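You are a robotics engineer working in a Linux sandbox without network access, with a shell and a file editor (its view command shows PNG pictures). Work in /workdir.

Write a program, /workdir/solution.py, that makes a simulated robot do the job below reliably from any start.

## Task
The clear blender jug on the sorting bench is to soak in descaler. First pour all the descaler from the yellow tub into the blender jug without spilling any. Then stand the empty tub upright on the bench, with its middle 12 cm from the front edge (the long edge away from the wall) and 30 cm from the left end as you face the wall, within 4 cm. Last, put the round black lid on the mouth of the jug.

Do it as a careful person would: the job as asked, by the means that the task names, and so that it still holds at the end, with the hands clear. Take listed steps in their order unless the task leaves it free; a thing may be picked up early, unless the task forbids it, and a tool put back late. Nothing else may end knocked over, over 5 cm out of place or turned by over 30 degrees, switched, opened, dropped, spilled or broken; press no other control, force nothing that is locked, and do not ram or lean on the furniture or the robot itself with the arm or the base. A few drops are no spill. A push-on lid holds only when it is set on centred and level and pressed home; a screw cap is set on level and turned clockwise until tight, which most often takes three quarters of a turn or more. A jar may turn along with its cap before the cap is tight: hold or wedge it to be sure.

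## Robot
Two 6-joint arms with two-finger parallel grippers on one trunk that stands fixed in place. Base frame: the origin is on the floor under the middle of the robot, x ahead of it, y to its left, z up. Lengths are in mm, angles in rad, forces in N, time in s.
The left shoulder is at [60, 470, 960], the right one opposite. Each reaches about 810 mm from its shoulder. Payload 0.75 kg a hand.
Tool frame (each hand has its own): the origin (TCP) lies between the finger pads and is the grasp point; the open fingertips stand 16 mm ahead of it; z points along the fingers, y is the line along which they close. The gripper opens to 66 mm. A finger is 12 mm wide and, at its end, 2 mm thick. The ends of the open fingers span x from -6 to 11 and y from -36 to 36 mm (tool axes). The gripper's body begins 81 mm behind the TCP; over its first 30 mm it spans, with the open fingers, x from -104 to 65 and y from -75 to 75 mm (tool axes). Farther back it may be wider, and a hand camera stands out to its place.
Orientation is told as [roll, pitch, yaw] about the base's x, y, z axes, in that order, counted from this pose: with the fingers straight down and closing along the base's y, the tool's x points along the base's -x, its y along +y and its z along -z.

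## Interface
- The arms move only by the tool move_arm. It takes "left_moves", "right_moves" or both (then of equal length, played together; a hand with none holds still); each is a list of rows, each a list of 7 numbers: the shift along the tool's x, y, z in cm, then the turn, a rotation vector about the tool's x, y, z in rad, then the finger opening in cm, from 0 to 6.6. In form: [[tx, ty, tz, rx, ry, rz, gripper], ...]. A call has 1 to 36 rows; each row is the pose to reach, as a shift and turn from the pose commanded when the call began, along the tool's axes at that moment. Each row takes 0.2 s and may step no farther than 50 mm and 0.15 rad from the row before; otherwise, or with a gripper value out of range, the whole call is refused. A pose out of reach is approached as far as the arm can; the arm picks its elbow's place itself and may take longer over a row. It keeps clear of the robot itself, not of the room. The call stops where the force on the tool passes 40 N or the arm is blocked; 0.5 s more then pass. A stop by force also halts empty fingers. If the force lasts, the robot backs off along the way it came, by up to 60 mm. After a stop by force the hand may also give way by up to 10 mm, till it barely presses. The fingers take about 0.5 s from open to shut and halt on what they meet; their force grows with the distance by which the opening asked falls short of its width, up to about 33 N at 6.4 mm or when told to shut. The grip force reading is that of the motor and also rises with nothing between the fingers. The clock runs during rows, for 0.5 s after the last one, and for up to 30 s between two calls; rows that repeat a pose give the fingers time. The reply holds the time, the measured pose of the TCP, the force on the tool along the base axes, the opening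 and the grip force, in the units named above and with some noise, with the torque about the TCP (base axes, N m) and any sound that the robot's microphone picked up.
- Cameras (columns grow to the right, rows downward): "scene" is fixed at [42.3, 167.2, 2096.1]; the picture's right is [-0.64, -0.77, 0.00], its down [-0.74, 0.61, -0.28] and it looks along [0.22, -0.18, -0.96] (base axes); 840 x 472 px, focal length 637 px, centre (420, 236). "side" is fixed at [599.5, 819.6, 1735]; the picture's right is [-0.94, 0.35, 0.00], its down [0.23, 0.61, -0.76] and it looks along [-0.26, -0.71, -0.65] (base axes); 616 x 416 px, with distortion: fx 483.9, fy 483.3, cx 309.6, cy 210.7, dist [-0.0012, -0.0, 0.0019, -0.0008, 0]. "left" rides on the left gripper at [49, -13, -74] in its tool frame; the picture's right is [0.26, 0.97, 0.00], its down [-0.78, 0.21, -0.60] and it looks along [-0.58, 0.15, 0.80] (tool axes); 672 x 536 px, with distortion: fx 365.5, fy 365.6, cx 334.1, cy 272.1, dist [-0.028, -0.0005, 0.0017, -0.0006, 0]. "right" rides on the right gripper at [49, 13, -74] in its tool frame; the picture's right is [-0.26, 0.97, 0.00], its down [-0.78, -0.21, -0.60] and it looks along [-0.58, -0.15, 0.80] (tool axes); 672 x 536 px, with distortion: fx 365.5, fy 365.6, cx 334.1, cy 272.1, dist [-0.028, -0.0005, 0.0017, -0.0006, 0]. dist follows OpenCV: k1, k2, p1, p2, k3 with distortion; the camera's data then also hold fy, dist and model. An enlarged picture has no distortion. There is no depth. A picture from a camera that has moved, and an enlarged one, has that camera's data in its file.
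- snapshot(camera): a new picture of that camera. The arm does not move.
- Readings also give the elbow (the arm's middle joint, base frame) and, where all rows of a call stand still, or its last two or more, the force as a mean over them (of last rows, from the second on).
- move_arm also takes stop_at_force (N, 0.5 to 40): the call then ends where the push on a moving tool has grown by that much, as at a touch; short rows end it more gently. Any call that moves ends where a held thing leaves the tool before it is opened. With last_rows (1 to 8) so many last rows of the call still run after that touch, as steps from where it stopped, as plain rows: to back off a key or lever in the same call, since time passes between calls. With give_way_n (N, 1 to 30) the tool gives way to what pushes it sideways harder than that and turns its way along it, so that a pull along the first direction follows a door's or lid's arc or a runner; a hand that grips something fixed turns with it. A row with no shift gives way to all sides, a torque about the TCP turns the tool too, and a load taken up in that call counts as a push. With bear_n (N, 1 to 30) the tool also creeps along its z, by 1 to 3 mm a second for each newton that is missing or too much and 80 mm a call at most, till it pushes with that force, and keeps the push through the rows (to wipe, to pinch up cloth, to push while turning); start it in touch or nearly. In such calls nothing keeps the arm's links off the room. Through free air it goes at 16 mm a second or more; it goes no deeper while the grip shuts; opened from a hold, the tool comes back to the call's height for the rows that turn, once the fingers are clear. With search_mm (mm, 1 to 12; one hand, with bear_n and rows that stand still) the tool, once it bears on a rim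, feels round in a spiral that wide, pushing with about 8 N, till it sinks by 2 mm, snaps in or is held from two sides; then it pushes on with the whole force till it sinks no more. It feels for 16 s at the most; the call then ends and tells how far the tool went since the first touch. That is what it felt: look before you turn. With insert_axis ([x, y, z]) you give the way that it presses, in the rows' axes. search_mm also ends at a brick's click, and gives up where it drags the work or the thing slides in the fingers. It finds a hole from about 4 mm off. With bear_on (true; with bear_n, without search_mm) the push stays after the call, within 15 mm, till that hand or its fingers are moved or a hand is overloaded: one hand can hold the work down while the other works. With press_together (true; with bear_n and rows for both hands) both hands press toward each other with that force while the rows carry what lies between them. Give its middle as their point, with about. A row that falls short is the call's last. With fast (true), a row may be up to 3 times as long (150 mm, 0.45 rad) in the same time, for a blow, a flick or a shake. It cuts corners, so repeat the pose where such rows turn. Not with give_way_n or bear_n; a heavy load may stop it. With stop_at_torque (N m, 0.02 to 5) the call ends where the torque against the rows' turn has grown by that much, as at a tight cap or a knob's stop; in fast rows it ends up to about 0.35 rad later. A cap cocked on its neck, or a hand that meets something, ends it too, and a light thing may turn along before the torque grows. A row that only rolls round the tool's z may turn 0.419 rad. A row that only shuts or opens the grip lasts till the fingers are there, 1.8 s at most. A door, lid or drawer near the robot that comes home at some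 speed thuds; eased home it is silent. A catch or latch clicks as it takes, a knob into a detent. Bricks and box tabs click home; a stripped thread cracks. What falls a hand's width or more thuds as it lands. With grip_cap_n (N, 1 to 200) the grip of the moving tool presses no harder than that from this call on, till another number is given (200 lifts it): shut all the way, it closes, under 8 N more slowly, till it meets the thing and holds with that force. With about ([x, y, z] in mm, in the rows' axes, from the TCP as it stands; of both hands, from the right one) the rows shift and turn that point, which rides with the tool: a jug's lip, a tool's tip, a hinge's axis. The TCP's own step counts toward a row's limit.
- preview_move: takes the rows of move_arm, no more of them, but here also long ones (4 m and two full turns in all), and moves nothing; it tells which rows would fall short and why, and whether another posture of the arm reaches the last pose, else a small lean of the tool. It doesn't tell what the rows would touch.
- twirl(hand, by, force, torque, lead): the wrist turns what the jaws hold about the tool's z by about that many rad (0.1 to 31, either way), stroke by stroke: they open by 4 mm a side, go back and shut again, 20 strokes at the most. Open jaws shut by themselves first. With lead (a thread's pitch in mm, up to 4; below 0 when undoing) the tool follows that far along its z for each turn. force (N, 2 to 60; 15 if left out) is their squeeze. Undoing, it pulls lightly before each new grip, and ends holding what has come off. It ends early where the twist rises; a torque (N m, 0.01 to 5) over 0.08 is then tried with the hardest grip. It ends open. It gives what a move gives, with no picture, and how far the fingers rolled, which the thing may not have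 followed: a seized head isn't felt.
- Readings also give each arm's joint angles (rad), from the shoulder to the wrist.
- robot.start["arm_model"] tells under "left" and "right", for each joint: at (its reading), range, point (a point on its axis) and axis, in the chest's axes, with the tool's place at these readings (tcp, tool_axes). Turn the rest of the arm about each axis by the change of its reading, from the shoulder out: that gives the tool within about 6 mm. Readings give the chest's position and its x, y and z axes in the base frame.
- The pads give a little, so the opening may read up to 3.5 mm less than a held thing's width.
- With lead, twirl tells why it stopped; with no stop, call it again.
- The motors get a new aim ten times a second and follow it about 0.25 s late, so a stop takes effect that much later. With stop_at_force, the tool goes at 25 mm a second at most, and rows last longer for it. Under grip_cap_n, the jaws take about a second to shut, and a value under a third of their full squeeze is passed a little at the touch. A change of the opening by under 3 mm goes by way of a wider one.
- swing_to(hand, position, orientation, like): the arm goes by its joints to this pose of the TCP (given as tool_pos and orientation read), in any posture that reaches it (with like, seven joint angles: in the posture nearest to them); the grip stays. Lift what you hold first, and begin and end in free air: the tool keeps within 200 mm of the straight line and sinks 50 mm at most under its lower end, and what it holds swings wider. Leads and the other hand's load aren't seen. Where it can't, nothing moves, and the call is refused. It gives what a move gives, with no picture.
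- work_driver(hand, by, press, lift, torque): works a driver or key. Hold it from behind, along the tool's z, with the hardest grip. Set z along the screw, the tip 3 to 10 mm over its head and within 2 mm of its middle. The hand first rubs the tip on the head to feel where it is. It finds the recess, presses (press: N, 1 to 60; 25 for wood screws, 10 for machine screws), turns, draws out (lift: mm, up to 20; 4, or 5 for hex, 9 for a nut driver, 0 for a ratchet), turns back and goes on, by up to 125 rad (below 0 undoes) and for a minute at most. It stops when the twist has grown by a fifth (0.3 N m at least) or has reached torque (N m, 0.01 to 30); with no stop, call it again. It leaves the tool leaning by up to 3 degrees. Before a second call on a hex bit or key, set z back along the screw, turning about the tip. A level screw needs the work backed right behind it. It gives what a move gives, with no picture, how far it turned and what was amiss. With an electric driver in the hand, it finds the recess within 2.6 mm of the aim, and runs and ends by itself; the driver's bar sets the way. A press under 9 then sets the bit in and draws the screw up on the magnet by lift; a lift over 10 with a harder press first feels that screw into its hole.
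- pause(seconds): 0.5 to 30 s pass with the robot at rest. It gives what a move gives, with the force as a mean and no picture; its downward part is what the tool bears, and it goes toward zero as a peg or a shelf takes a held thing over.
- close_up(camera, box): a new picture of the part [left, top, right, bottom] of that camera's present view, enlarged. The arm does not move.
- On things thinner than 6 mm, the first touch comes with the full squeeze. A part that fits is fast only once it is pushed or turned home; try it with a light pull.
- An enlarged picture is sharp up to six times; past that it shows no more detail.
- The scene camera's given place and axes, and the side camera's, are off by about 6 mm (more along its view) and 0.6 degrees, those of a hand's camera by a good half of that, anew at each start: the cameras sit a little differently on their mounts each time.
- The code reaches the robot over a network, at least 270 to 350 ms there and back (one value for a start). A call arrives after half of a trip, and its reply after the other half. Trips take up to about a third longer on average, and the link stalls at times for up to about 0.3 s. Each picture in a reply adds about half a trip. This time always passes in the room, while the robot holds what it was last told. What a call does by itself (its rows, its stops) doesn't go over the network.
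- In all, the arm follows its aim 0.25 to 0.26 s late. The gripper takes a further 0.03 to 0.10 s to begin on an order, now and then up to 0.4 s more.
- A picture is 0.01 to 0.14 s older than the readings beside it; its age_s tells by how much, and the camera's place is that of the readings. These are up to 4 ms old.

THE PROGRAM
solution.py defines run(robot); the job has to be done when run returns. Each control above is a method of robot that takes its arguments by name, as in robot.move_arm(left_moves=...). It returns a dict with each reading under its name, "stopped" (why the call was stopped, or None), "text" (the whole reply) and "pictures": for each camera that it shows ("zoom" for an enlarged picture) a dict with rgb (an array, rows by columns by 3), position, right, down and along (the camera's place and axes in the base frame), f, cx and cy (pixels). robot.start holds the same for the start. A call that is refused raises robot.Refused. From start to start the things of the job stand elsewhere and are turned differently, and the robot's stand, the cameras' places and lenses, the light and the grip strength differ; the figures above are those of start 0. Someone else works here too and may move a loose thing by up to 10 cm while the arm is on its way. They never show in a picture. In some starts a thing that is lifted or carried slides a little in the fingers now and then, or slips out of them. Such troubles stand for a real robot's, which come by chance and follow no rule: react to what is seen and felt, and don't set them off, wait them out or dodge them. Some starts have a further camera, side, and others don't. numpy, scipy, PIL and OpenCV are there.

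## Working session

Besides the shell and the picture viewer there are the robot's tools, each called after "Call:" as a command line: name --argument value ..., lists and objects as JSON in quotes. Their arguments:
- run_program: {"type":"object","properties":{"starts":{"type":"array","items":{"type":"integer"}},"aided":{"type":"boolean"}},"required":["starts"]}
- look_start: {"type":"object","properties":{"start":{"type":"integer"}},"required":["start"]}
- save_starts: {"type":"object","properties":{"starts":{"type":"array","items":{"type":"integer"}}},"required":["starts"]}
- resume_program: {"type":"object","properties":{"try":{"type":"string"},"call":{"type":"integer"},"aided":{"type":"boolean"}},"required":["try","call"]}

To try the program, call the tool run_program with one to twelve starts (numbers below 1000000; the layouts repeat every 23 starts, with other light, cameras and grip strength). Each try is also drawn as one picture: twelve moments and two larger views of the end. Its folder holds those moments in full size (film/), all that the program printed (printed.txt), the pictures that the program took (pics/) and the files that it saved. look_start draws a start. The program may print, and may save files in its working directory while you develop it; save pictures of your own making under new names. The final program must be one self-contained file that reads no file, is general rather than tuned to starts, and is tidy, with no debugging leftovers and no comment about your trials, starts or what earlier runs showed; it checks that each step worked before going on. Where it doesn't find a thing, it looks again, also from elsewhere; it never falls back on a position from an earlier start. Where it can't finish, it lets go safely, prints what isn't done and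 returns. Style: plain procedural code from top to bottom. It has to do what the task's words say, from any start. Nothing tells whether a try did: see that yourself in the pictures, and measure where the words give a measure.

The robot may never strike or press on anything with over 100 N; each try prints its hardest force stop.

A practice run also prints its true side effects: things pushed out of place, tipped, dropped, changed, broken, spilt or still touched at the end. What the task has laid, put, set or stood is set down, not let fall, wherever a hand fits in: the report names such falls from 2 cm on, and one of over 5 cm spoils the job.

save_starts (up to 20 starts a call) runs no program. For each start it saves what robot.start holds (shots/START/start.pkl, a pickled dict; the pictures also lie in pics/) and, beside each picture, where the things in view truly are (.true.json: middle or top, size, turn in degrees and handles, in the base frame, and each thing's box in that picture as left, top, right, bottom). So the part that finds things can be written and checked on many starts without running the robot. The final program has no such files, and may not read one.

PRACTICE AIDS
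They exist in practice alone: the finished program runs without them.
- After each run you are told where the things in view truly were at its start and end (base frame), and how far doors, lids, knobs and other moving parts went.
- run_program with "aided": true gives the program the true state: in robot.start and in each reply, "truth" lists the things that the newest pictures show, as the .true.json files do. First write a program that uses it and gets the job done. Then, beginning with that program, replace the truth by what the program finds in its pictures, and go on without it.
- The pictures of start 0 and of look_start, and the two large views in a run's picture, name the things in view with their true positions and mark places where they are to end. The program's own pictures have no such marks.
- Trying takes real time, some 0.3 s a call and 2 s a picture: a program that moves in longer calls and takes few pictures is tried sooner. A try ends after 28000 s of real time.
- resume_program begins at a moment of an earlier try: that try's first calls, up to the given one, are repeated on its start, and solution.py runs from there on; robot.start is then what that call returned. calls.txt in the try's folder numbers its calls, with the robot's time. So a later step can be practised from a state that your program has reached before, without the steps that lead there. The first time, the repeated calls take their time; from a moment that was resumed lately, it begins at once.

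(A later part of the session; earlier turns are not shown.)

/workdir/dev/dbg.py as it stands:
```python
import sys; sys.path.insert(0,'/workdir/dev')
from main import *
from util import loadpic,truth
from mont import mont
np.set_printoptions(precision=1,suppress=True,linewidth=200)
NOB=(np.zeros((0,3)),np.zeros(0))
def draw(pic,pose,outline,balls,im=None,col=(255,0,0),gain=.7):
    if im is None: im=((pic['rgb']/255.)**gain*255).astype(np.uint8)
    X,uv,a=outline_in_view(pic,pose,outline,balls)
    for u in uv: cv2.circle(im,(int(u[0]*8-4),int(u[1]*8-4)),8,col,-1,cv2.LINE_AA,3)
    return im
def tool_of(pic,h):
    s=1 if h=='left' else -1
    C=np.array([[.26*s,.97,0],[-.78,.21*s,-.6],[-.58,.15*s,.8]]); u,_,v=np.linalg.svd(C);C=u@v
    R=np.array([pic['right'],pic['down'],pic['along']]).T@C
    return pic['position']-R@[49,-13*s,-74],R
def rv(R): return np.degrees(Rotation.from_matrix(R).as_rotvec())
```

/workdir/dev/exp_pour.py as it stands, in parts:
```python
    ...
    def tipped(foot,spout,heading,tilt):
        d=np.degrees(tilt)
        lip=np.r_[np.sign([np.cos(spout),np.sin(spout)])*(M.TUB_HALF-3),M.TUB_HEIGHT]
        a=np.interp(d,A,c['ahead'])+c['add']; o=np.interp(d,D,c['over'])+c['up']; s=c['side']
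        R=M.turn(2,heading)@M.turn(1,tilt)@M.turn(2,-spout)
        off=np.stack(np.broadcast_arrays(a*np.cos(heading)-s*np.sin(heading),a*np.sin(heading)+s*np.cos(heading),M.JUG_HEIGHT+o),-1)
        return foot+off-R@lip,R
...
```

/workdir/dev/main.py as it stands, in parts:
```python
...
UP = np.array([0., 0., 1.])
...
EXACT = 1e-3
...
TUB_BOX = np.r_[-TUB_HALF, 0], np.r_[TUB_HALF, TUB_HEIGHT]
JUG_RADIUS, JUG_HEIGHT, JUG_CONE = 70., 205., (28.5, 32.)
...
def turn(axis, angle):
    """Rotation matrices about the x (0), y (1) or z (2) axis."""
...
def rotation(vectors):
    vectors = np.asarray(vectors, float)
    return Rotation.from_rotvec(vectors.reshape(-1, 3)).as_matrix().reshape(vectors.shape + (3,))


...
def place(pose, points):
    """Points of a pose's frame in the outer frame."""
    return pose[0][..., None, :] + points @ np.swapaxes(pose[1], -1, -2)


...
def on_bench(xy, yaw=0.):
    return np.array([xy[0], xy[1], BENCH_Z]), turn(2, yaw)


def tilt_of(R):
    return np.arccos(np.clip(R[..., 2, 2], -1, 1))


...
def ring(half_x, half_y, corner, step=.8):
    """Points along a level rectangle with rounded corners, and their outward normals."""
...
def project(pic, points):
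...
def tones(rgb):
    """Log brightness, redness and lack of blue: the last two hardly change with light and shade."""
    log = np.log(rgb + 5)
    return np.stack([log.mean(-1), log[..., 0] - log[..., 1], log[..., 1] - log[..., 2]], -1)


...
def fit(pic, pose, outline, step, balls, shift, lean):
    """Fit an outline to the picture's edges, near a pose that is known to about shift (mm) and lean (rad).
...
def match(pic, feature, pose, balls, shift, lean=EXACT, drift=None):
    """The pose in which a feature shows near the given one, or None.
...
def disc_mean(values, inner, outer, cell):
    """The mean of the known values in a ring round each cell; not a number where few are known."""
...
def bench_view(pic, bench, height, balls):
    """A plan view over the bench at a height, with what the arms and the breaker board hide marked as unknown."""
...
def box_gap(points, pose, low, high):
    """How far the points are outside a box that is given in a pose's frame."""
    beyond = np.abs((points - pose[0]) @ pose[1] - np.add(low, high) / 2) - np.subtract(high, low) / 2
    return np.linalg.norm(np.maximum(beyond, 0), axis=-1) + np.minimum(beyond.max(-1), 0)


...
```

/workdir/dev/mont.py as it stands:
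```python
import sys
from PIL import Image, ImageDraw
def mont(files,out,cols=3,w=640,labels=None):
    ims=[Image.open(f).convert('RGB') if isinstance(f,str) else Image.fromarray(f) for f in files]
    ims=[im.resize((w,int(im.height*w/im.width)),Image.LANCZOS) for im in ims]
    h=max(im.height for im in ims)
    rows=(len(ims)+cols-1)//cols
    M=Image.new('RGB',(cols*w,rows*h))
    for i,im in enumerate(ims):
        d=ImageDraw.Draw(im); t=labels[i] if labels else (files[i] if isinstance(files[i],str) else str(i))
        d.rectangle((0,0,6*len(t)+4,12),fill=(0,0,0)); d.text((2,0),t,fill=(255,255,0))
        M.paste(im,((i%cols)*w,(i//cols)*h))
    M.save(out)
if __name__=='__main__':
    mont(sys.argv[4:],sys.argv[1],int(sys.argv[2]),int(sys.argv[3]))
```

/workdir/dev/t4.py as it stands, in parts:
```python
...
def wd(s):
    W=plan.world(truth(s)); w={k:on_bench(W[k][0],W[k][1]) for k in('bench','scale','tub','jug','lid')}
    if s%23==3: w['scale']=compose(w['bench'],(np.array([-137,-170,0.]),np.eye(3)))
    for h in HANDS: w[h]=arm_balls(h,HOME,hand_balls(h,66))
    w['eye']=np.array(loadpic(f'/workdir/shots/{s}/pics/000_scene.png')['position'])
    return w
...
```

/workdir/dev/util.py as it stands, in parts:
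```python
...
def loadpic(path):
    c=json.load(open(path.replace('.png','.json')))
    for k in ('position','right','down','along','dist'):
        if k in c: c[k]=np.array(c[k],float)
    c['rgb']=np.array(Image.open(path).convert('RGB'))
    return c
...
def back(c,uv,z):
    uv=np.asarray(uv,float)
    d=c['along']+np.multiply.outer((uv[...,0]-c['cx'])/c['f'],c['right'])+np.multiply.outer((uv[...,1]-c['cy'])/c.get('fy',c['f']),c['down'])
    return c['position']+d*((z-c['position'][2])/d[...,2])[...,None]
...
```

View /workdir/out/m1.png

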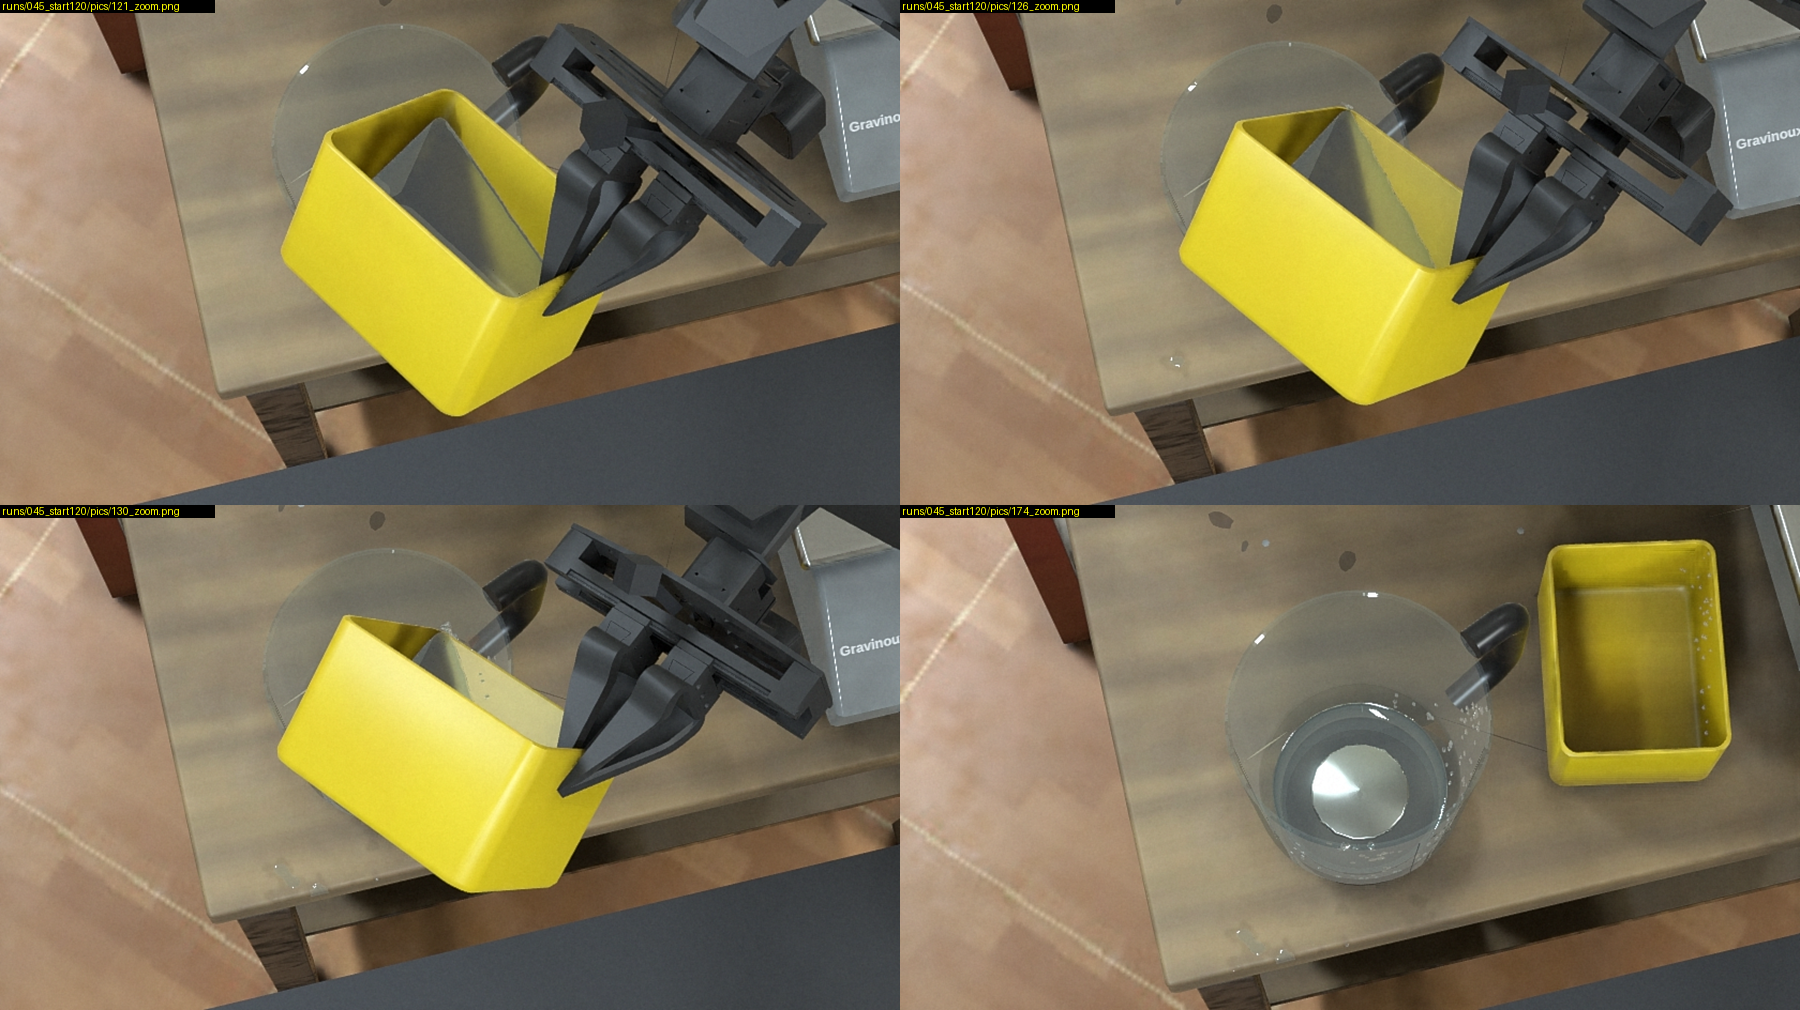

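```bash
cd /workdir/dev; cat > t43.py <<'E'
from t4 import *
from util import back
D='/workdir/runs/045_start120/pics/'
z=loadpic(D+'174_zoom.png')
jug=match(z,'cone',on_bench((313,11)),NOB,(15,15,EXACT)); jug=match(z,'rim',jug,NOB,(3,3,EXACT)); print('jug',jug[0])
s=840/900
for uv in ((1247-900,940-505),(1283-900,953-505),(1238-900,966-505),(1347-900,945-505)):
    print('drop rel jug',back(z,np.array(uv)*s,860)-jug[0])
# tub poses from hand-picked corners
from scipy.optimize import least_squares
C={'121':{(1,1,1):(447,88),(1,-1,1):(325,130),(-1,-1,1):(512,297),(1,-1,0):(280,258),(-1,-1,0):(457,418)},
   '126':{(1,1,1):(1347-900,106),(1,-1,1):(1236-900,122),(-1,-1,1):(1432-900,270),(1,-1,0):(1178-900,257),(-1,-1,0):(1365-900,407)},
   '130':{(1,1,1):(443,628-505),(1,-1,1):(345,615-505),(-1,-1,1):(540,746-505),(1,-1,0):(276,754-505),(-1,-1,0):(468,893-505)}}
for n,c in C.items():
    pic=dict(loadpic(D+n+'_zoom.png'),size_doubt=.01)
    best=None
    for sy in (1,-1):
      X=np.array([[k[0]*63,sy*k[1]*48,k[2]*78+1] for k in c]); U=np.array(list(c.values()))*s
      for yaw in range(0,360,45):
        f=lambda v:(project(pic,place((v[:3],rotation(v[3:])),X))-U).ravel()
        r=least_squares(f,np.r_[280,0,1150,Rotation.from_matrix(turn(2,np.radians(yaw))@turn(1,.8)).as_rotvec()])
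        if best is None or r.cost<best[0]: best=r.cost,r.x,sy
    pose=best[1][:3],rotation(best[1][3:]); sy=best[2]
    pose,q=fit(pic,pose,tub_outline,yellow_step,NOB,(4,4,10),.03)
    down=-pose[1][2]; head=np.arctan2(pose[1][1,2],pose[1][0,2])
    print(n,'q %.2f'%q,'tilt %.0f'%np.degrees(tilt_of(pose[1])),'spout %.0f'%np.degrees(np.arctan2(down[1],down[0])),'heading %.0f'%np.degrees(head))
    for nm,p in (('lip',(62,sy*47,80)),('foot',(62,sy*47,0)),('other lip',(-62,sy*47,80)),('other foot',(-62,sy*47,0))):
        d=place(pose,np.array([p],float))[0]-jug[0]-205*UP; print('   ',nm,d,'ahead/aside',d@turn(2,head))
E
python3 t43.py
```

```text
jug [331.4  13.9 860. ]
drop rel jug [-65.2  86.2   0. ]
drop rel jug [-77.8  66.8   0. ]
drop rel jug [-79.3  94.8   0. ]
drop rel jug [-81.9  28.3   0. ]
121 q 0.85 tilt 41 spout -69 heading -43
    lip [ -5.6 -28.   99.6] ahead/aside [ 14.8 -24.4  99.6]
    foot [-44.6   7.9  39.7] ahead/aside [-38.2 -24.4  39.7]
    other lip [-108.4  -91.   128.7] ahead/aside [ -18.1 -140.4  128.7]
    other foot [-147.4  -55.1   68.7] ahead/aside [ -71.1 -140.4   68.7]
126 q 0.87 tilt 53 spout -69 heading -43
    lip [ -3.2 -33.   86.3] ahead/aside [ 20.  -26.5  86.3]
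    foot [-50.3  10.3  38.2] ahead/aside [-44.  -26.5  38.2]
    other lip [-101.2 -100.5  121.3] ahead/aside [  -6.3 -142.5  121.3]
    other foot [-148.2  -57.1   73.3] ahead/aside [ -70.3 -142.5   73.3]
130 q 0.88 tilt 64 spout -68 heading -43
    lip [ -4.7 -28.4  65.5] ahead/aside [ 15.9 -24.   65.5]
    foot [-57.5  20.5  30.7] ahead/aside [-56.1 -24.   30.7]
    other lip [-97.6 -99.6 106.5] ahead/aside [  -3.9 -139.4  106.5]
    other foot [-150.4  -50.6   71.7] ahead/aside [ -75.9 -139.4   71.7]
```

```bash
cd /workdir/dev; cat > t44.py <<'E'
from t4 import *
import glob,re,collections
S=collections.defaultdict(list)
for f in sorted(glob.glob('../runs/03[89]*/log.txt')+glob.glob('../runs/04*/log.txt')):
    way=None
    for l in open(f):
        if l.startswith('pour rating'): way=re.findall(r'\((-?\d+), np.float64\((-?[\d.]+)\)',l); way=way[0] if way else None
        m=re.match(r'lip tilt (\d+) true (\d+) \[(.*)\]',l)
        if m and way:
            t=int(m[1]); st=min((15,33,43,55,66,82,104),key=lambda x:abs(x-t)); v=np.array(m[3].split(),float); v[1]-=int(way[0])
            S[st].append(np.r_[v,int(m[2])-t])
            if st==55: print(f[8:19],way,v)
for st in sorted(S):
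    a=np.array(S[st]); des=np.array([np.interp(st,[0,30,45,60,75,90,105],x) for x in ([-20,5,17,18,-2,-6,-6],[0]*7,[130,112,92,72,55,39,35],[0]*7)])
    print(st,len(a),'design',des,'mean',a.mean(0)-des,'sd',a.std(0),'min',a.min(0)-des,'max',a.max(0)-des)
rim=ring(70,70,70)[0]+205*UP
for ang in (45,22,68):
  for aside in (0,22,-22):
    print(ang,aside,[int(box_gap(rim,tipped(np.zeros(3),aside,np.radians(ang),0.,np.radians(t)),*TUB_BOX).min()) for t in (15,33,43,50,55,60,66,75,82,90,104)])
E
python3 t44.py; cat exp_pour.py | head -60
```

```text
038_start26 ('-22', '112.0') [ 22.4  -0.1 102.1]
038_start47 ('-22', '-135.0') [15.6 -1.5 69.7]
039_start46 ('0', '-68.0') [16.5  3.7 77.6]
039_start48 ('-22', '-135.0') [16.8 -0.3 80.7]
039_start49 ('-22', '112.0') [19.5  3.6 96.4]
039_start51 ('0', '112.0') [17.6 -1.  74.6]
039_start52 ('0', '-112.0') [18.9  5.  86.6]
039_start53 ('0', '135.0') [18.   0.7 79.5]
039_start54 ('0', '-112.0') [21.1 -1.2 80.5]
039_start62 ('0', '-135.0') [13.9  0.6 73.8]
039_start64 ('0', '-135.0') [15.7  0.3 82.8]
039_start67 ('0', '-112.0') [20.7 -2.1 84.5]
039_start68 ('0', '-112.0') [19.5  0.8 80.3]
044_start10 ('0', '-45.0') [18.9 -0.5 81.8]
044_start10 ('22', '-22.0') [20.4 -1.  86. ]
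15 15 design [ -7.5   0.  121.    0. ] mean [-4.1 -0.7 11.5  0.3] sd [9.4 5.2 8.2 1.5] min [-23.4 -13.   -3.3  -2. ] max [12.8  5.6 29.3  2. ]
33 15 design [  7.4   0.  108.    0. ] mean [ 0.1  1.3 -1.1  1.9] sd [4.6 3.2 6.8 2.4] min [ -8.5  -2.7 -15.1  -2. ] max [9.4 9.8 9.6 9. ]
43 15 design [15.4  0.  94.7  0. ] mean [-0.6  0.4  2.2  1.1] sd [1.9 1.6 7.2 1.7] min [ -4.1  -2.7 -10.4  -2. ] max [ 2.8  3.7 16.6  5. ]
55 15 design [17.7  0.  78.7  0. ] mean [0.7 0.5 3.8 0.6] sd [2.3 2.  8.  1.5] min [-3.8 -2.1 -9.  -2. ] max [ 4.7  5.  23.4  3. ]
66 15 design [10.   0.  65.2  0. ] mean [2.1 0.1 5.5 0.5] sd [3.2 2.4 6.9 1.5] min [-2.4 -3.4 -4.9 -3. ] max [10.5  6.6 22.3  3. ]
82 15 design [-3.9  0.  47.5  0. ] mean [ 1.4  0.1  2.8 -0.1] sd [2.9 2.1 6.7 1.4] min [-4.3 -4.3 -9.1 -3. ] max [ 8.   4.3 13.9  2. ]
104 15 design [-6.   0.  35.3  0. ] mean [ 1.8  0.4  0.3 -0.7] sd [3.1 1.9 6.1 1.7] min [ -2.5  -4.8 -10.   -4. ] max [ 7.9  3.6 13.2  2. ]
45 0 [51, 51, 47, 42, 38, 35, 30, 31, 33, 34, 45]
45 22 [48, 47, 42, 38, 35, 32, 29, 32, 34, 34, 44]
45 -22 [48, 47, 42, 38, 35, 32, 29, 32, 34, 34, 44]
22 0 [48, 48, 44, 42, 38, 35, 30, 31, 33, 35, 45]
22 22 [49, 48, 42, 38, 34, 32, 29, 32, 34, 35, 44]
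22 -22 [46, 45, 40, 37, 35, 33, 29, 32, 34, 35, 44]
68 0 [48, 48, 44, 42, 38, 35, 30, 31, 33, 35, 45]
68 22 [46, 45, 40, 37, 35, 33, 29, 32, 34, 35, 44]
68 -22 [49, 48, 42, 38, 34, 32, 29, 32, 34, 35, 44]
import sys,pickle,glob,json; sys.path.insert(0,'/workdir/dev')
import numpy as np, harness as H, main as M
from PIL import Image
def run(robot):
    q=open('/workdir/dev/queue.txt').read().splitlines(); open('/workdir/dev/queue.txt','w').write('\n'.join(q[1:]))
    c=dict(ahead=[-20,5,18,22,17,6,2],over=[130,112,92,72,55,39,35],add=0,side=0,up=0,stride=7,stages=[104],pics=0); c.update(eval(q[0])); print(q[0])
    state,way,n=pickle.load(open(f"/workdir/runs/{c['run']}/state.pkl",'rb'))
    spy=H.Spy(robot); H.N[0]=n; state['robot']=spy
    D=[0,30,45,60,75,90,105]; A=c.get('A',D)
    def tipped(foot,spout,heading,tilt):
        d=np.degrees(tilt)
        lip=np.r_[np.sign([np.cos(spout),np.sin(spout)])*(M.TUB_HALF-3),M.TUB_HEIGHT]
        a=np.interp(d,A,c['ahead'])+c['add']; o=np.interp(d,D,c['over'])+c['up']; s=c['side']
        R=M.turn(2,heading)@M.turn(1,tilt)@M.turn(2,-spout)
        off=np.stack(np.broadcast_arrays(a*np.cos(heading)-s*np.sin(heading),a*np.sin(heading)+s*np.cos(heading),M.JUG_HEIGHT+o),-1)
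        return foot+off-R@lip,R
    M.tipped=tipped
    way=(np.zeros(3),*way[1:])
    lip=np.r_[np.sign([np.cos(way[1]),np.sin(way[1])])*(M.TUB_HALF-3),40]
    print('spout',np.degrees(way[1]),'headings',np.degrees(way[2]))
    def note():
        spy.snapshot(camera='scene'); p=M.held_pose(state); t=H.T['tub'][1]; j=H.T['jug'][1]; a=np.radians(j['yaw'])
        jug=np.array(j['centre'])-25*np.array([np.cos(a),np.sin(a),0]); jug[2]=1065
        h=np.interp(M.tilt_of(p[1]),M.POUR_TILTS,way[2])
        print('tilt %.0f true %s'%(np.degrees(M.tilt_of(p[1])),t['tilt']),'true lip (ahead,side,over)',(np.array(t['centre'])+p[1]@lip-jug)@M.turn(2,h))
    M.bring(state,M.pour_pose(state['world'],way,M.BRINK),within=4); note()
    for k,s in enumerate(c['stages']):
        M.tip(state,way,np.radians(s),c['stride'])
        if c['pics']:
            side=pickle.load(open(f"/workdir/shots/{c['run'][9:]}/start.pkl",'rb'))['pictures']['side']
            u=M.project(side,state['world']['jug'][0]+190*M.UP); hh=np.array([92,62.])
            Image.fromarray(spy.close_up(camera='side',box=np.r_[u-hh,u+hh].tolist())['pictures']['zoom']['rgb']).save(f'side{k}.png')
        note()
    spy.pause(seconds=3)
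```

```bash
cd /workdir; for s in 113 114 121 122 115; do echo == $s; awk '{printf "%s:%.0f%s ", $1,$2,substr($4,1,1)}' runs/045_start$s/calls.txt | cut -c1-2200 | sed 's/:[0-9]*m//g' ; echo; ls runs/045_start$s/pics/*.png | xargs -n1 basename | sed 's/.png//;s/_zoom/z/;s/_right/R/;s/_left/L/;s/_scene/S/' | tr '\n' ' '; echo; done
```

```text
== 113
1:1s 2:2c 3:10c 4:12c 5 6 7:47c 8:48s 9 10 11 12:55s 13 14:58s 15 16:60s 17 18 19:64s 20 21:67s 22:67c 23 24 25:75s 26:76c 27 28 29 30 31 32 33 34 35 36 37 38 39 40 41 42 43 44 45 46:109s 47:110c 48:111c 49:113c 50 51 52:142c 53:143s 54 55 56 57:151s 58 59:154s 60 61:156s 62 63 64 65 66 67:165s 68 69 70:169s 71:170c 72 73 74 75 76 77 78 79:207s 80:207c 81:209c 82:211c 83 84 85:238c 86:238s 87 88 89 90:250s 91 92:253s 93 94:256s 95 96 97:260s 98 99 100:264s 101:265c 102 103 104 105:301s 106:302c 107:302c 108 109 110:309s 111:310c 112:311c 113 114 115 116:318s 117:318c 118:319c 119 120 121:327s 122:328c 123 124:334s 125:335c 126 127:343s 128:344c 129 130 131:360p 132:360s 133:361c 134 135 136 137:374s 138:375c 139 140 141 142:392s 143:393c 144 145 146 147 148 149 150 151 152 153 154 155 156 157 158 159 160 161 162 163 164:428s 165:428c 166:429c 167:430s 168:430c 169:432c 170 171 172:448c 173:449s 174 175 176 177 178:457s 179 180:461s 181 182:464s 183 184 185 186:470s 187 188 189:474s 190:476c 191 192 193 194:492s 195:493c 196 197 198:500s 199:501c 200:501s 201:502c 202 203 204 205:508c 206 207:510c 208 209 210 211 212 213 214 215 216 217 218 219 220 221 222 223 224 225 226 227 228 229 230:546c 231:547c 232:548s 233:548c 

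000L 000R 000S 000_side 001S 002z 003z 005z 009z 010R 015R 018R 020R 024R 026R 027z 031R 032z 058S 059z 060z 061z 065z 066L 071L 073L 076L 083L 086L 087z 097S 098z 099z 100z 104z 105L 110L 112L 114L 117L 121L 122z 128L 129z 130z 133L 134z 135z 140L 141z 142z 145L 146z 148L 150z 152L 153z 158L 159z 164L 165z 169L 170z 193S 194z 195z 196S 197z 198z 201z 202R 208R 210R 212R 216R 219R 220z 225R 226z 229R 230z 231S 232z 236z 238z 262z 263z 264S 265z 
== 114
1:2s 2:2c 3:10c 4:12c 5 6 7:49c 8:49s 9 10 11 12:56s 13 14:58s 15 16:61s 17 18 19:64s 20 21:67s 22:68c 23 24 25 26 27 28 29 30:103s 31:104c 32:105c 33:106c 34 35 36:139c 37:140s 38 39 40 41:146s 42 43:149s 44 45:151s 46 47 48:155s 49 50:157s 51:158c 52 53 54:175s 55:176c 56 57 58 59 60 61 62 63 64 65 66 67 68 69 70 71 72 73:205s 74:205c 75:206c 76:208c 77 78 79 80:244c 81:244s 82 83 84 85 86:256s 87 88:258s 89 90:260s 91 92 93:264s 94 95 96:268s 97:269c 98 99 100 101:299s 102:300c 103:300c 104 105 106:308s 107:309c 108:310c 109 110 111:315s 112:316c 113:316c 114 115 116:324s 117:324c 118 119:330s 120:331c 121 122:338s 123:339c 124 125 126:354p 127:355s 128:355c 129 130 131 132:369s 133:369c 134 135 136 137:386s 138:387c 139 140 141 142 143 144 145 146 147 148 149 150 151 152 153 154 155 156 157:425s 158:425c 159:426c 160:427s 161:427c 162:428c 163 164 165:441c 166:441s 167 168 169 170 171:450s 172 173:454s 174 175:456s 176 177 178 179:462s 180 181 182:466s 183:468c 184 185 186 187:485s 188:486c 189 190:491s 191:492c 192:492s 193:493c 194 195 196 197 198 199 200:503c 201 202 203:506c 204 205 206 207 208 209 210 211 212 213 214 215 216 217 218 219 220 221 222 223:539c 224:540c 225:541s 226:541c 

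000L 000R 000S 000_side 001S 002z 003z 005z 009z 010R 015R 018R 020R 024R 026R 027z 039S 040z 041z 042z 046z 047R 052R 054R 056R 060R 062R 063z 067R 068z 088S 089z 090z 091z 096z 097L 103L 105L 107L 111L 114L 115z 120L 121z 122z 125L 126z 128z 131L 132z 133z 136L 137z 140L 141z 143L 144z 149L 150z 155L 156z 160L 161z 182S 183z 184z 185S 186z 187z 190z 191L 197L 199L 201L 205L 208L 209z 214L 215z 217L 218z 219S 220z 227z 230z 251z 252z 253S 254z 
== 121
1:1s 2:2c 3:8c 4:10c 5 6 7:48c 8:48s 9 10 11 12:55s 13 14:58s 15 16:60s 17 18 19:64s 20 21:66s 22:67c 23 24 25 26:110s 27:111c 28 29 30 31 32 33 34 35 36 37 38 39 40 41 42 43 44 45 46 47:145s 48:146c 49:147c 50:148c 51 52 53 54:193c 55:194s 56 57 58 59:201s 60 61:204s 62 63:206s 64 65 66:210s 67 68:213s 69:214c 70 71 72 73 74 75 76 77 78 79:294s 80:294c 81:296c 82:297c 83 84 85 86:341c 87:342s 88 89 90 91:351s 92 93:354s 94 95:356s 96 97 98:360s 99 100 101:364s 102:365c 103 104 105 106 107 108:452s 109:453c 110:454c 111 112 113:460s 114:461c 115:462c 116 117 118:467s 119:468c 120:468c 121 122 123:476s 124:477c 125 126:482s 127:483c 128 129:491s 130:492c 131 132 133:507p 134:507s 135:508c 136 137 138 139:521s 140:522c 141 142 143 144 145 146:571s 147:572c 148 149 150 151 152 153 154 155 156 157 158 159 160 161 162 163:608s 164:608c 165:609c 166:610s 167:610c 168:612c 169 170 171:628c 172:629s 173 174 175 176:637s 177 178:641s 179 180:644s 181 182 183 184:650s 185 186 187:655s 188:657c 189 190 191 192:674s 193:677c 194 195 196:683s 197:684c 198:685s 199:686c 200 201 202 203 204:692c 205 206 207 208 209 210 211 212 213:705c 214 215 216 217:711c 218 219 220 221 222 223 224 225 226 227 228 229 230 231 232 233 234:741c 235:742c 236:743s 237:744c 

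000L 000R 000S 000_side 001S 002z 003z 005z 009z 010R 015R 018R 020R 024R 026R 027z 034R 035z 059S 060z 061z 062z 067z 068R 073R 075R 077R 081R 083R 084z 097S 098z 099z 100z 105z 106R 110R 113R 115R 118R 121R 122z 131R 132z 133z 136R 137z 138z 141R 142z 143z 146R 148z 150R 151z 153R 154z 159R 160z 164R 165z 172R 173z 191S 192z 193z 194S 195z 196z 199z 200R 204R 206R 209R 213R 216R 217z 221R 222z 226R 227z 228S 229z 234z 243z 247z 265z 266z 267S 268z 
== 122
1:1s 2:2c 3:10c 4:11c 5 6 7:45c 8:46s 9 10 11 12:52s 13 14:55s 15 16:57s 17 18 19:61s 20 21:64s 22:64c 23 24 25:72s 26:73c 27 28 29 30 31 32 33 34 35 36 37 38 39 40 41 42 43 44 45:102s 46:103c 47:104c 48:105c 49 50 51 52:140c 53:141s 54 55 56 57:148s 58 59:151s 60 61:153s 62 63 64:157s 65 66 67:161s 68:162c 69 70 71 72 73 74:216s 75:216c 76:218c 77 78 79:226s 80:227c 81:228c 82 83 84 85:234s 86:235c 87:236c 88:236s 89 90 91:243s 92:244c 93 94:250s 95:251c 96 97:258s 98:259c 99 100 101:274p 102:274s 103:275c 104 105 106 107 108:290s 109:290c 110 111 112 113 114 115:327s 116:328c 117 118 119 120 121 122 123 124 125 126 127 128 129 130 131 132 133 134 135 136 137 138 139 140:370s 141:371c 142:371c 143:372s 144:373c 145:374c 146 147 148:386c 149:388s 150 151 152 153:395s 154 155:398s 156 157:400s 158 159 160 161:405s 162 163 164:410s 165:410c 166 167 168 169 170 171 172 173 174:436c 175:436s 176:437c 177:438c 178 179 180:450c 181:451s 182 183 184 185:459s 186 187:461s 188 189:464s 190 191 192 193 194 195 196:474s 197 198 199:478s 200:479c 201 202 203 204:496s 205:497c 206 207 208:503s 209:504c 210:504s 211:505c 212 213:507c 214 215 216 217:512c 218 219 220 221 222 223 224 225 226 227 228 229 230 231 232 233 234 235 236:542c 237:544c 238:544s 239:545c 

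000L 000R 000S 000_side 001S 002z 003z 005z 009z 010R 015R 018R 020R 024R 026R 027z 031R 032z 057S 058z 059z 060z 066z 067R 072R 074R 076R 080R 083R 084z 093R 094z 095z 099R 100z 101z 106R 107z 108z 109S 112R 113z 116R 117z 119R 120z 125R 126z 132R 133z 141R 142z 168S 169z 170z 171S 172z 173z 176z 177R 182R 184R 186R 190R 193R 194z 204z 205S 206z 207z 210z 211R 215R 218R 220R 227R 230R 231z 236R 237z 240R 241z 242S 243z 245z 249z 269z 270z 271S 272z 
== 115
1:1s 2:2c 3:11c 4:12c 5 6 7:40c 8:41s 9 10 11 12:48s 13 14:51s 15 16:54s 17 18 19:57s 20 21 22:62s 23:62c 24 25 26 27:92s 28:93c 29:94c 30:96s 31:96c 32 33 34:113s 35:114c 36:115c 37 38 39:123s 40:124c 41:124c 42 43 44:130s 45:130c 46:131c 47:132s 48 49 50:139s 51:140c 52 53:146s 54:146c 55 56:154s 57:155c 58 59 60:170p 61:171s 62:172c 63 64 65 66:185s 67:186c 68 69 70 71:209s 72:209c 73 74 75 76 77 78 79 80 81 82 83 84 85 86 87 88 89 90:242s 91:243c 92:243c 93:244s 94:245c 95:246c 96 97 98:259c 99:260s 100 101 102 103:269s 104 105:272s 106 107:275s 108 109 110 111:282s 112 113 114:288s 115:291c 116 117 118 119:308s 120:310c 121 122:315s 123:316c 124:317s 125:317c 126 127 128:322c 129 130:324c 131 132 133 134 135 136 137 138 139 140 141 142 143 144 145 146 147 148 149 150:356c 151:357c 152:358s 153:359s 154 155:364s 156 157 158:373s 159 160:378c 161:379c 162:379s 163:380c 

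000L 000R 000S 000_side 001S 002z 003z 005z 009z 010L 015L 018L 020L 024L 027L 028z 036L 037z 038z 039S 040z 045L 046z 047z 051L 052z 053z 057L 058z 059z 060S 064L 065z 067L 068z 071L 073z 078L 079z 084L 085z 090L 091z 112S 113z 114z 115S 116z 117z 121z 122L 126L 129L 131L 135L 139L 140z 145L 146z 148L 149z 150S 151z 154z 156z 178z 179z 180S 181S 183L 186R 188z 189z 191S 192z 
```

```bash
cd /workdir; R=runs/045_start; python3 dev/mont.py out/m1.png 4 450 ${R}113/pics/083_left.png ${R}113/pics/086_left.png ${R}113/pics/087_zoom.png ${R}113/pics/098_zoom.png ${R}114/pics/024_right.png ${R}114/pics/026_right.png ${R}114/pics/027_zoom.png ${R}114/pics/040_zoom.png ${R}121/pics/081_right.png ${R}121/pics/083_right.png ${R}121/pics/084_zoom.png ${R}121/pics/098_zoom.png ${R}122/pics/190_right.png ${R}122/pics/193_right.png ${R}122/pics/194_zoom.png ${R}122/pics/207_zoom.png; for s in 113 114 121 122; do echo $s; done; sed -n '66,80p' ${R}113/calls.txt | tr '\n' ';'; echo;  sed -n '19,31p' ${R}114/calls.txt | tr '\n' ';'; echo; sed -n '66,80p' ${R}121/calls.txt | tr '\n' ';'; echo; sed -n '160,176p' ${R}122/calls.txt | tr '\n' ';'
```

```text
113
114
121
122
66 164.4 s move_arm;67 164.8 s snapshot;68 167.3 s move_arm;69 168.8 s move_arm;70 169.2 s snapshot;71 170.0 s close_up;72 186.5 s move_arm;73 188.4 s move_arm;74 189.9 s move_arm;75 191.3 s move_arm;76 194.4 s move_arm;77 204.9 s move_arm;78 206.3 s move_arm;79 206.7 s snapshot;80 207.3 s close_up;
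19 64.4 s snapshot;20 66.8 s move_arm;21 67.1 s snapshot;22 67.8 s close_up;23 70.9 s move_arm;24 88.3 s move_arm;25 91.0 s move_arm;26 92.6 s move_arm;27 95.7 s move_arm;28 101.6 s move_arm;29 103.0 s move_arm;30 103.4 s snapshot;31 103.9 s close_up;
66 209.8 s snapshot;67 212.4 s move_arm;68 212.7 s snapshot;69 214.3 s close_up;70 245.9 s move_arm;71 269.5 s move_arm;72 271.4 s move_arm;73 272.8 s move_arm;74 274.3 s move_arm;75 277.4 s move_arm;76 285.3 s move_arm;77 292.0 s move_arm;78 293.4 s move_arm;79 293.8 s snapshot;80 294.5 s close_up;
160 405.1 s move_arm;161 405.4 s snapshot;162 407.8 s move_arm;163 409.3 s move_arm;164 409.6 s snapshot;165 410.4 s close_up;166 412.3 s move_arm;167 417.3 s move_arm;168 419.7 s move_arm;169 421.1 s move_arm;170 422.5 s move_arm;171 425.5 s move_arm;172 433.8 s move_arm;173 435.2 s move_arm;174 435.5 s close_up;175 436.2 s snapshot;176 436.9 s close_up;
```

View /workdir/out/m1.png

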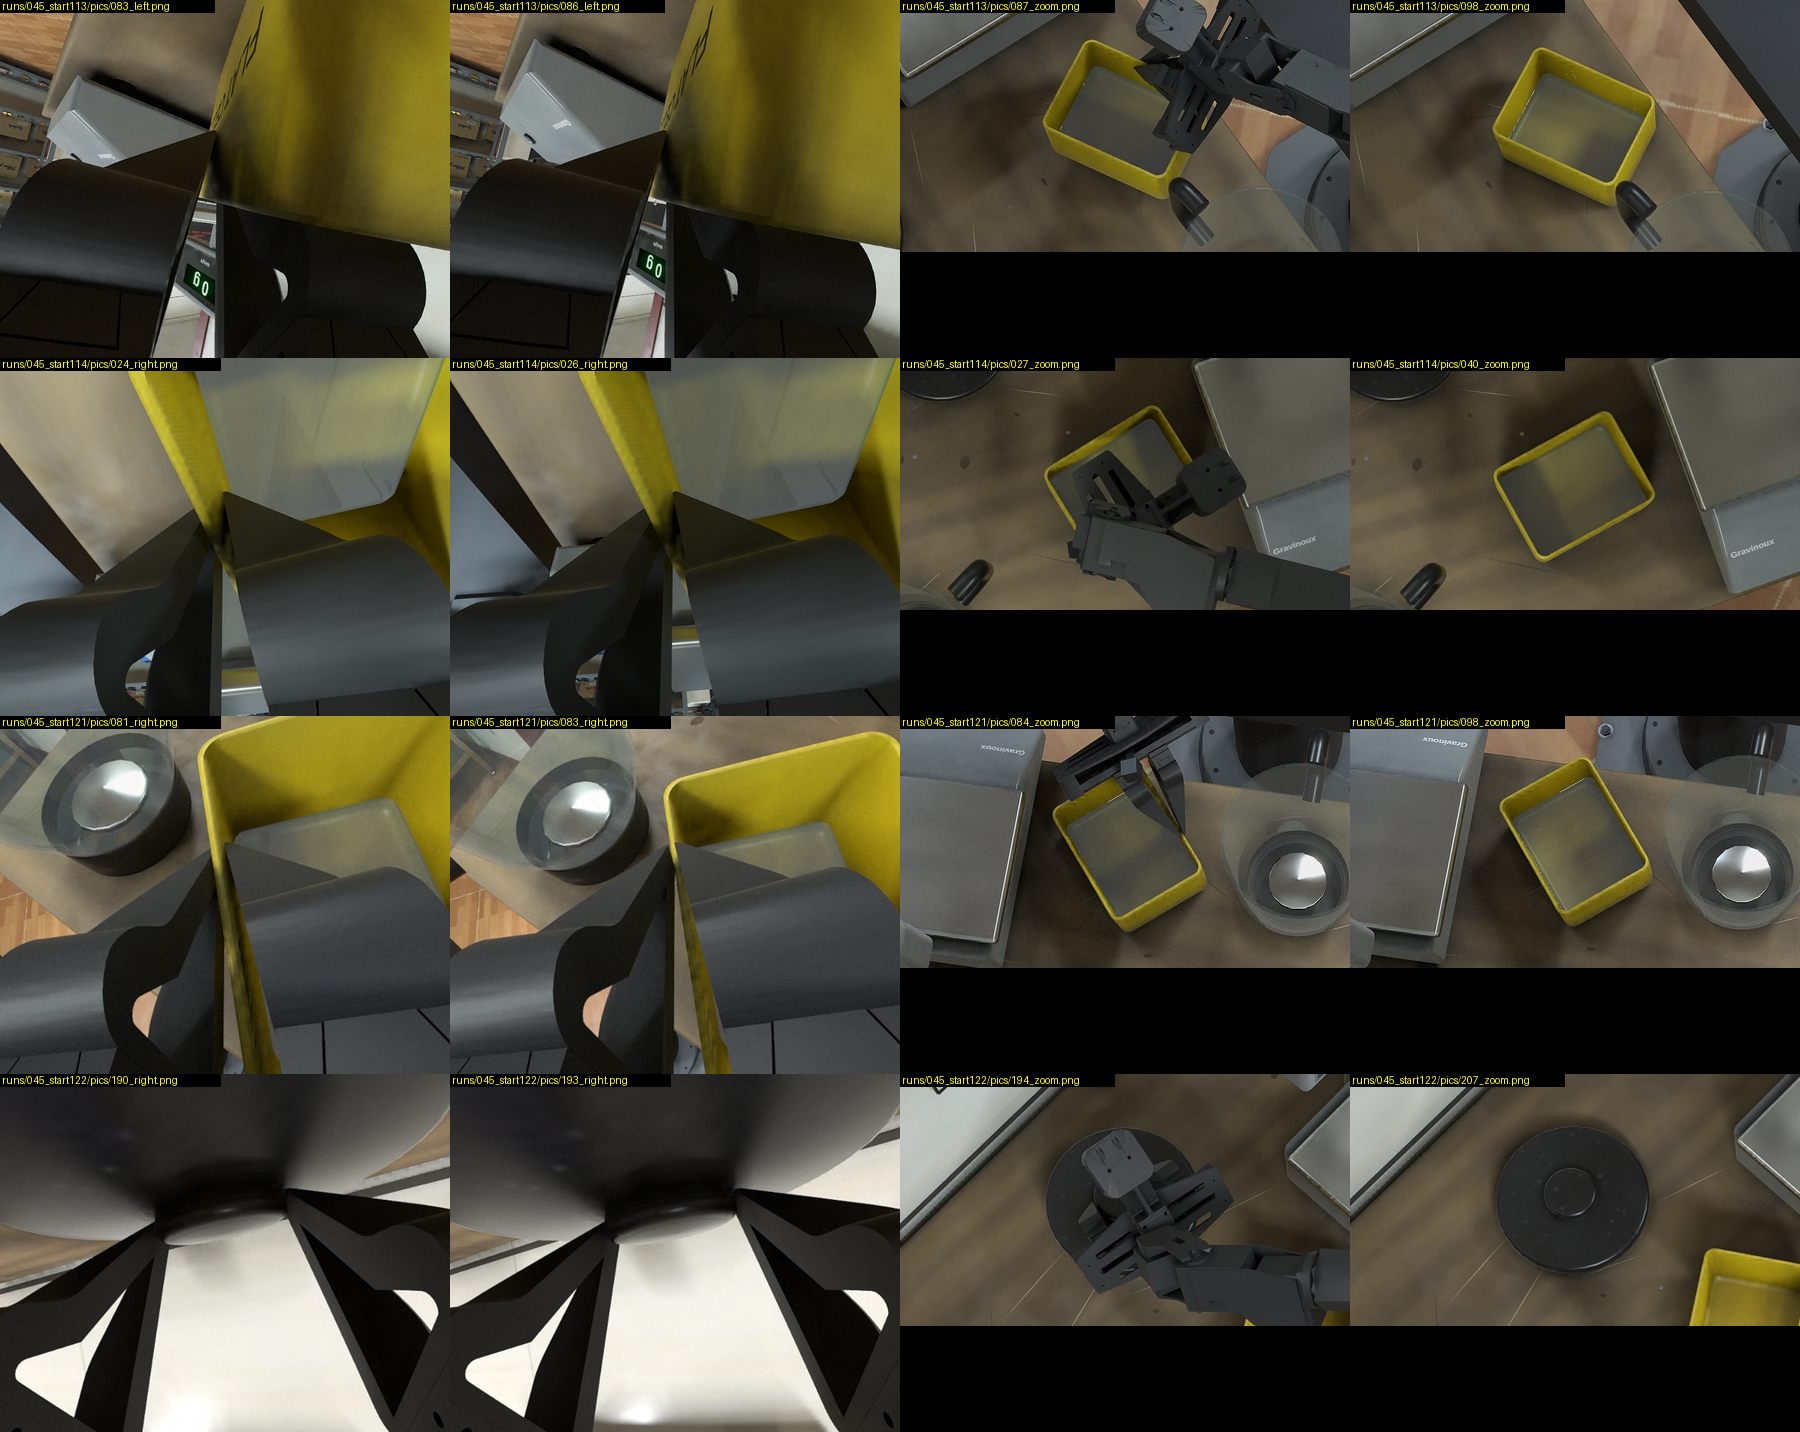

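```bash
cd /workdir; P=runs/045_start115/pics; python3 dev/mont.py out/m1.png 3 560 $P/116_zoom.png $P/149_zoom.png $P/151_zoom.png $P/156_zoom.png $P/178_zoom.png $P/179_zoom.png $P/188_zoom.png $P/189_zoom.png $P/191_scene.png
```

```text
(no output)
```

View /workdir/out/m1.png

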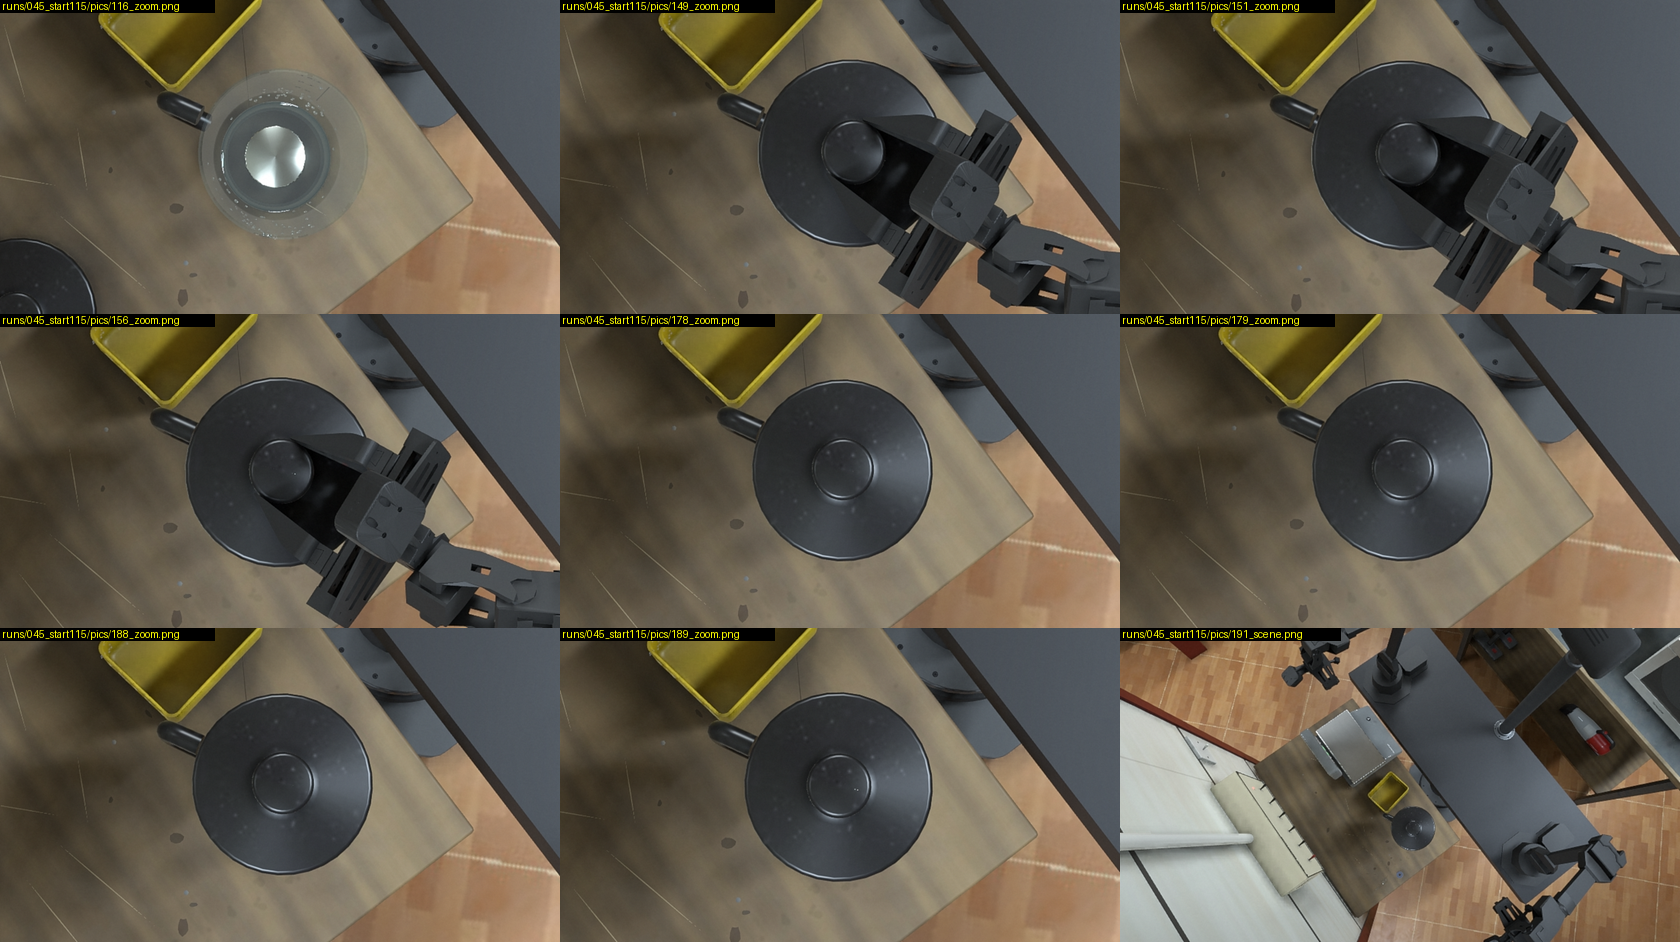

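```bash
cd /workdir/dev; cat > t45.py <<'E'
from t4 import *
import glob
def score_near(pic,bench,xy,balls):
    rgb, points = bench_view(pic, bench, JUG_CONE[1], balls)
    light = tones(rgb)[..., 0]
    around = disc_mean(light, 34, 48, 4)
    uneven = np.sqrt(np.maximum(disc_mean(light ** 2, 34, 48, 4) - around ** 2, 0))
    score = np.minimum(disc_mean(light, 0, 16, 4), disc_mean(light, 16, 24, 4)) - around - uneven
    d=np.linalg.norm(points[...,:2]-xy,axis=-1)
    return np.nanmax(score[d<40]),np.nanmax(score[d<130])
ends={112:(402,21),115:(364,100),120:(314,12)}
for r in sorted(glob.glob('../runs/04[35]_*')):
    s=int(r.split('start')[1])
    if s==106: continue
    w=wd(s%23); S=sorted(glob.glob(r+'/pics/*_scene.png'))
    xy=np.array(ends.get(s,w['jug'][0][:2]))
    print(s,'open (first, last but one)',np.round(score_near(loadpic(S[1]),w['bench'],w['jug'][0][:2],NOB),2).tolist(),np.round(score_near(loadpic(S[-2]),w['bench'],xy,NOB),2).tolist(),'covered',np.round(score_near(loadpic(S[-1]),w['bench'],xy,NOB),2).tolist())
E
python3 t45.py 2>&1 | grep -v Warn
```

```text
100 open (first, last but one) [0.51, 0.51] [-0.07, 0.29] covered [-0.08, -0.0]
101 open (first, last but one) [0.61, 0.61] [-0.15, 0.07] covered [-0.15, 0.0]
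102 open (first, last but one) [0.62, 0.62] [-0.11, 0.27] covered [-0.15, 0.15]
103 open (first, last but one) [0.4, 0.4] [0.0, 0.07] covered [-0.17, 0.01]
104 open (first, last but one) [0.34, 0.34] [-0.07, 0.05] covered [-0.03, 0.04]
105 open (first, last but one) [0.44, 0.44] [-0.19, 0.26] covered [-0.26, 0.19]
107 open (first, last but one) [0.58, 0.58] [-0.14, 0.03] covered [-0.1, 0.04]
108 open (first, last but one) [0.5, 0.5] [-0.28, 0.48] covered [-0.18, 0.42]
109 open (first, last but one) [0.57, 0.57] [0.1, 0.33] covered [-0.13, 0.26]
110 open (first, last but one) [0.62, 0.62] [-0.13, 0.1] covered [-0.05, 0.1]
111 open (first, last but one) [0.35, 0.35] [-0.16, 0.02] covered [-0.2, 0.05]
112 open (first, last but one) [0.59, 0.59] [-0.11, 0.08] covered [-0.1, 0.03]
113 open (first, last but one) [0.52, 0.52] [-0.1, 0.06] covered [-0.11, 0.16]
114 open (first, last but one) [0.7, 0.7] [-0.27, 0.49] covered [-0.08, 0.5]
115 open (first, last but one) [0.59, 0.59] [-0.12, 0.05] covered [-0.12, 0.05]
116 open (first, last but one) [0.55, 0.55] [-0.14, 0.01] covered [-0.1, 0.01]
117 open (first, last but one) [0.53, 0.53] [-0.09, 0.07] covered [-0.08, 0.17]
118 open (first, last but one) [0.61, 0.61] [-0.17, 0.1] covered [-0.12, 0.46]
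119 open (first, last but one) [0.44, 0.44] [-0.16, 0.26] covered [-0.24, 0.36]
120 open (first, last but one) [0.47, 0.47] [-0.18, 0.03] covered [-0.15, 0.03]
121 open (first, last but one) [0.58, 0.58] [-0.16, 0.02] covered [-0.23, 0.33]
122 open (first, last but one) [0.62, 0.62] [-0.29, 0.09] covered [-0.14, 0.09]
123 open (first, last but one) [0.48, 0.48] [-0.08, 0.19] covered [-0.08, 0.0]
```

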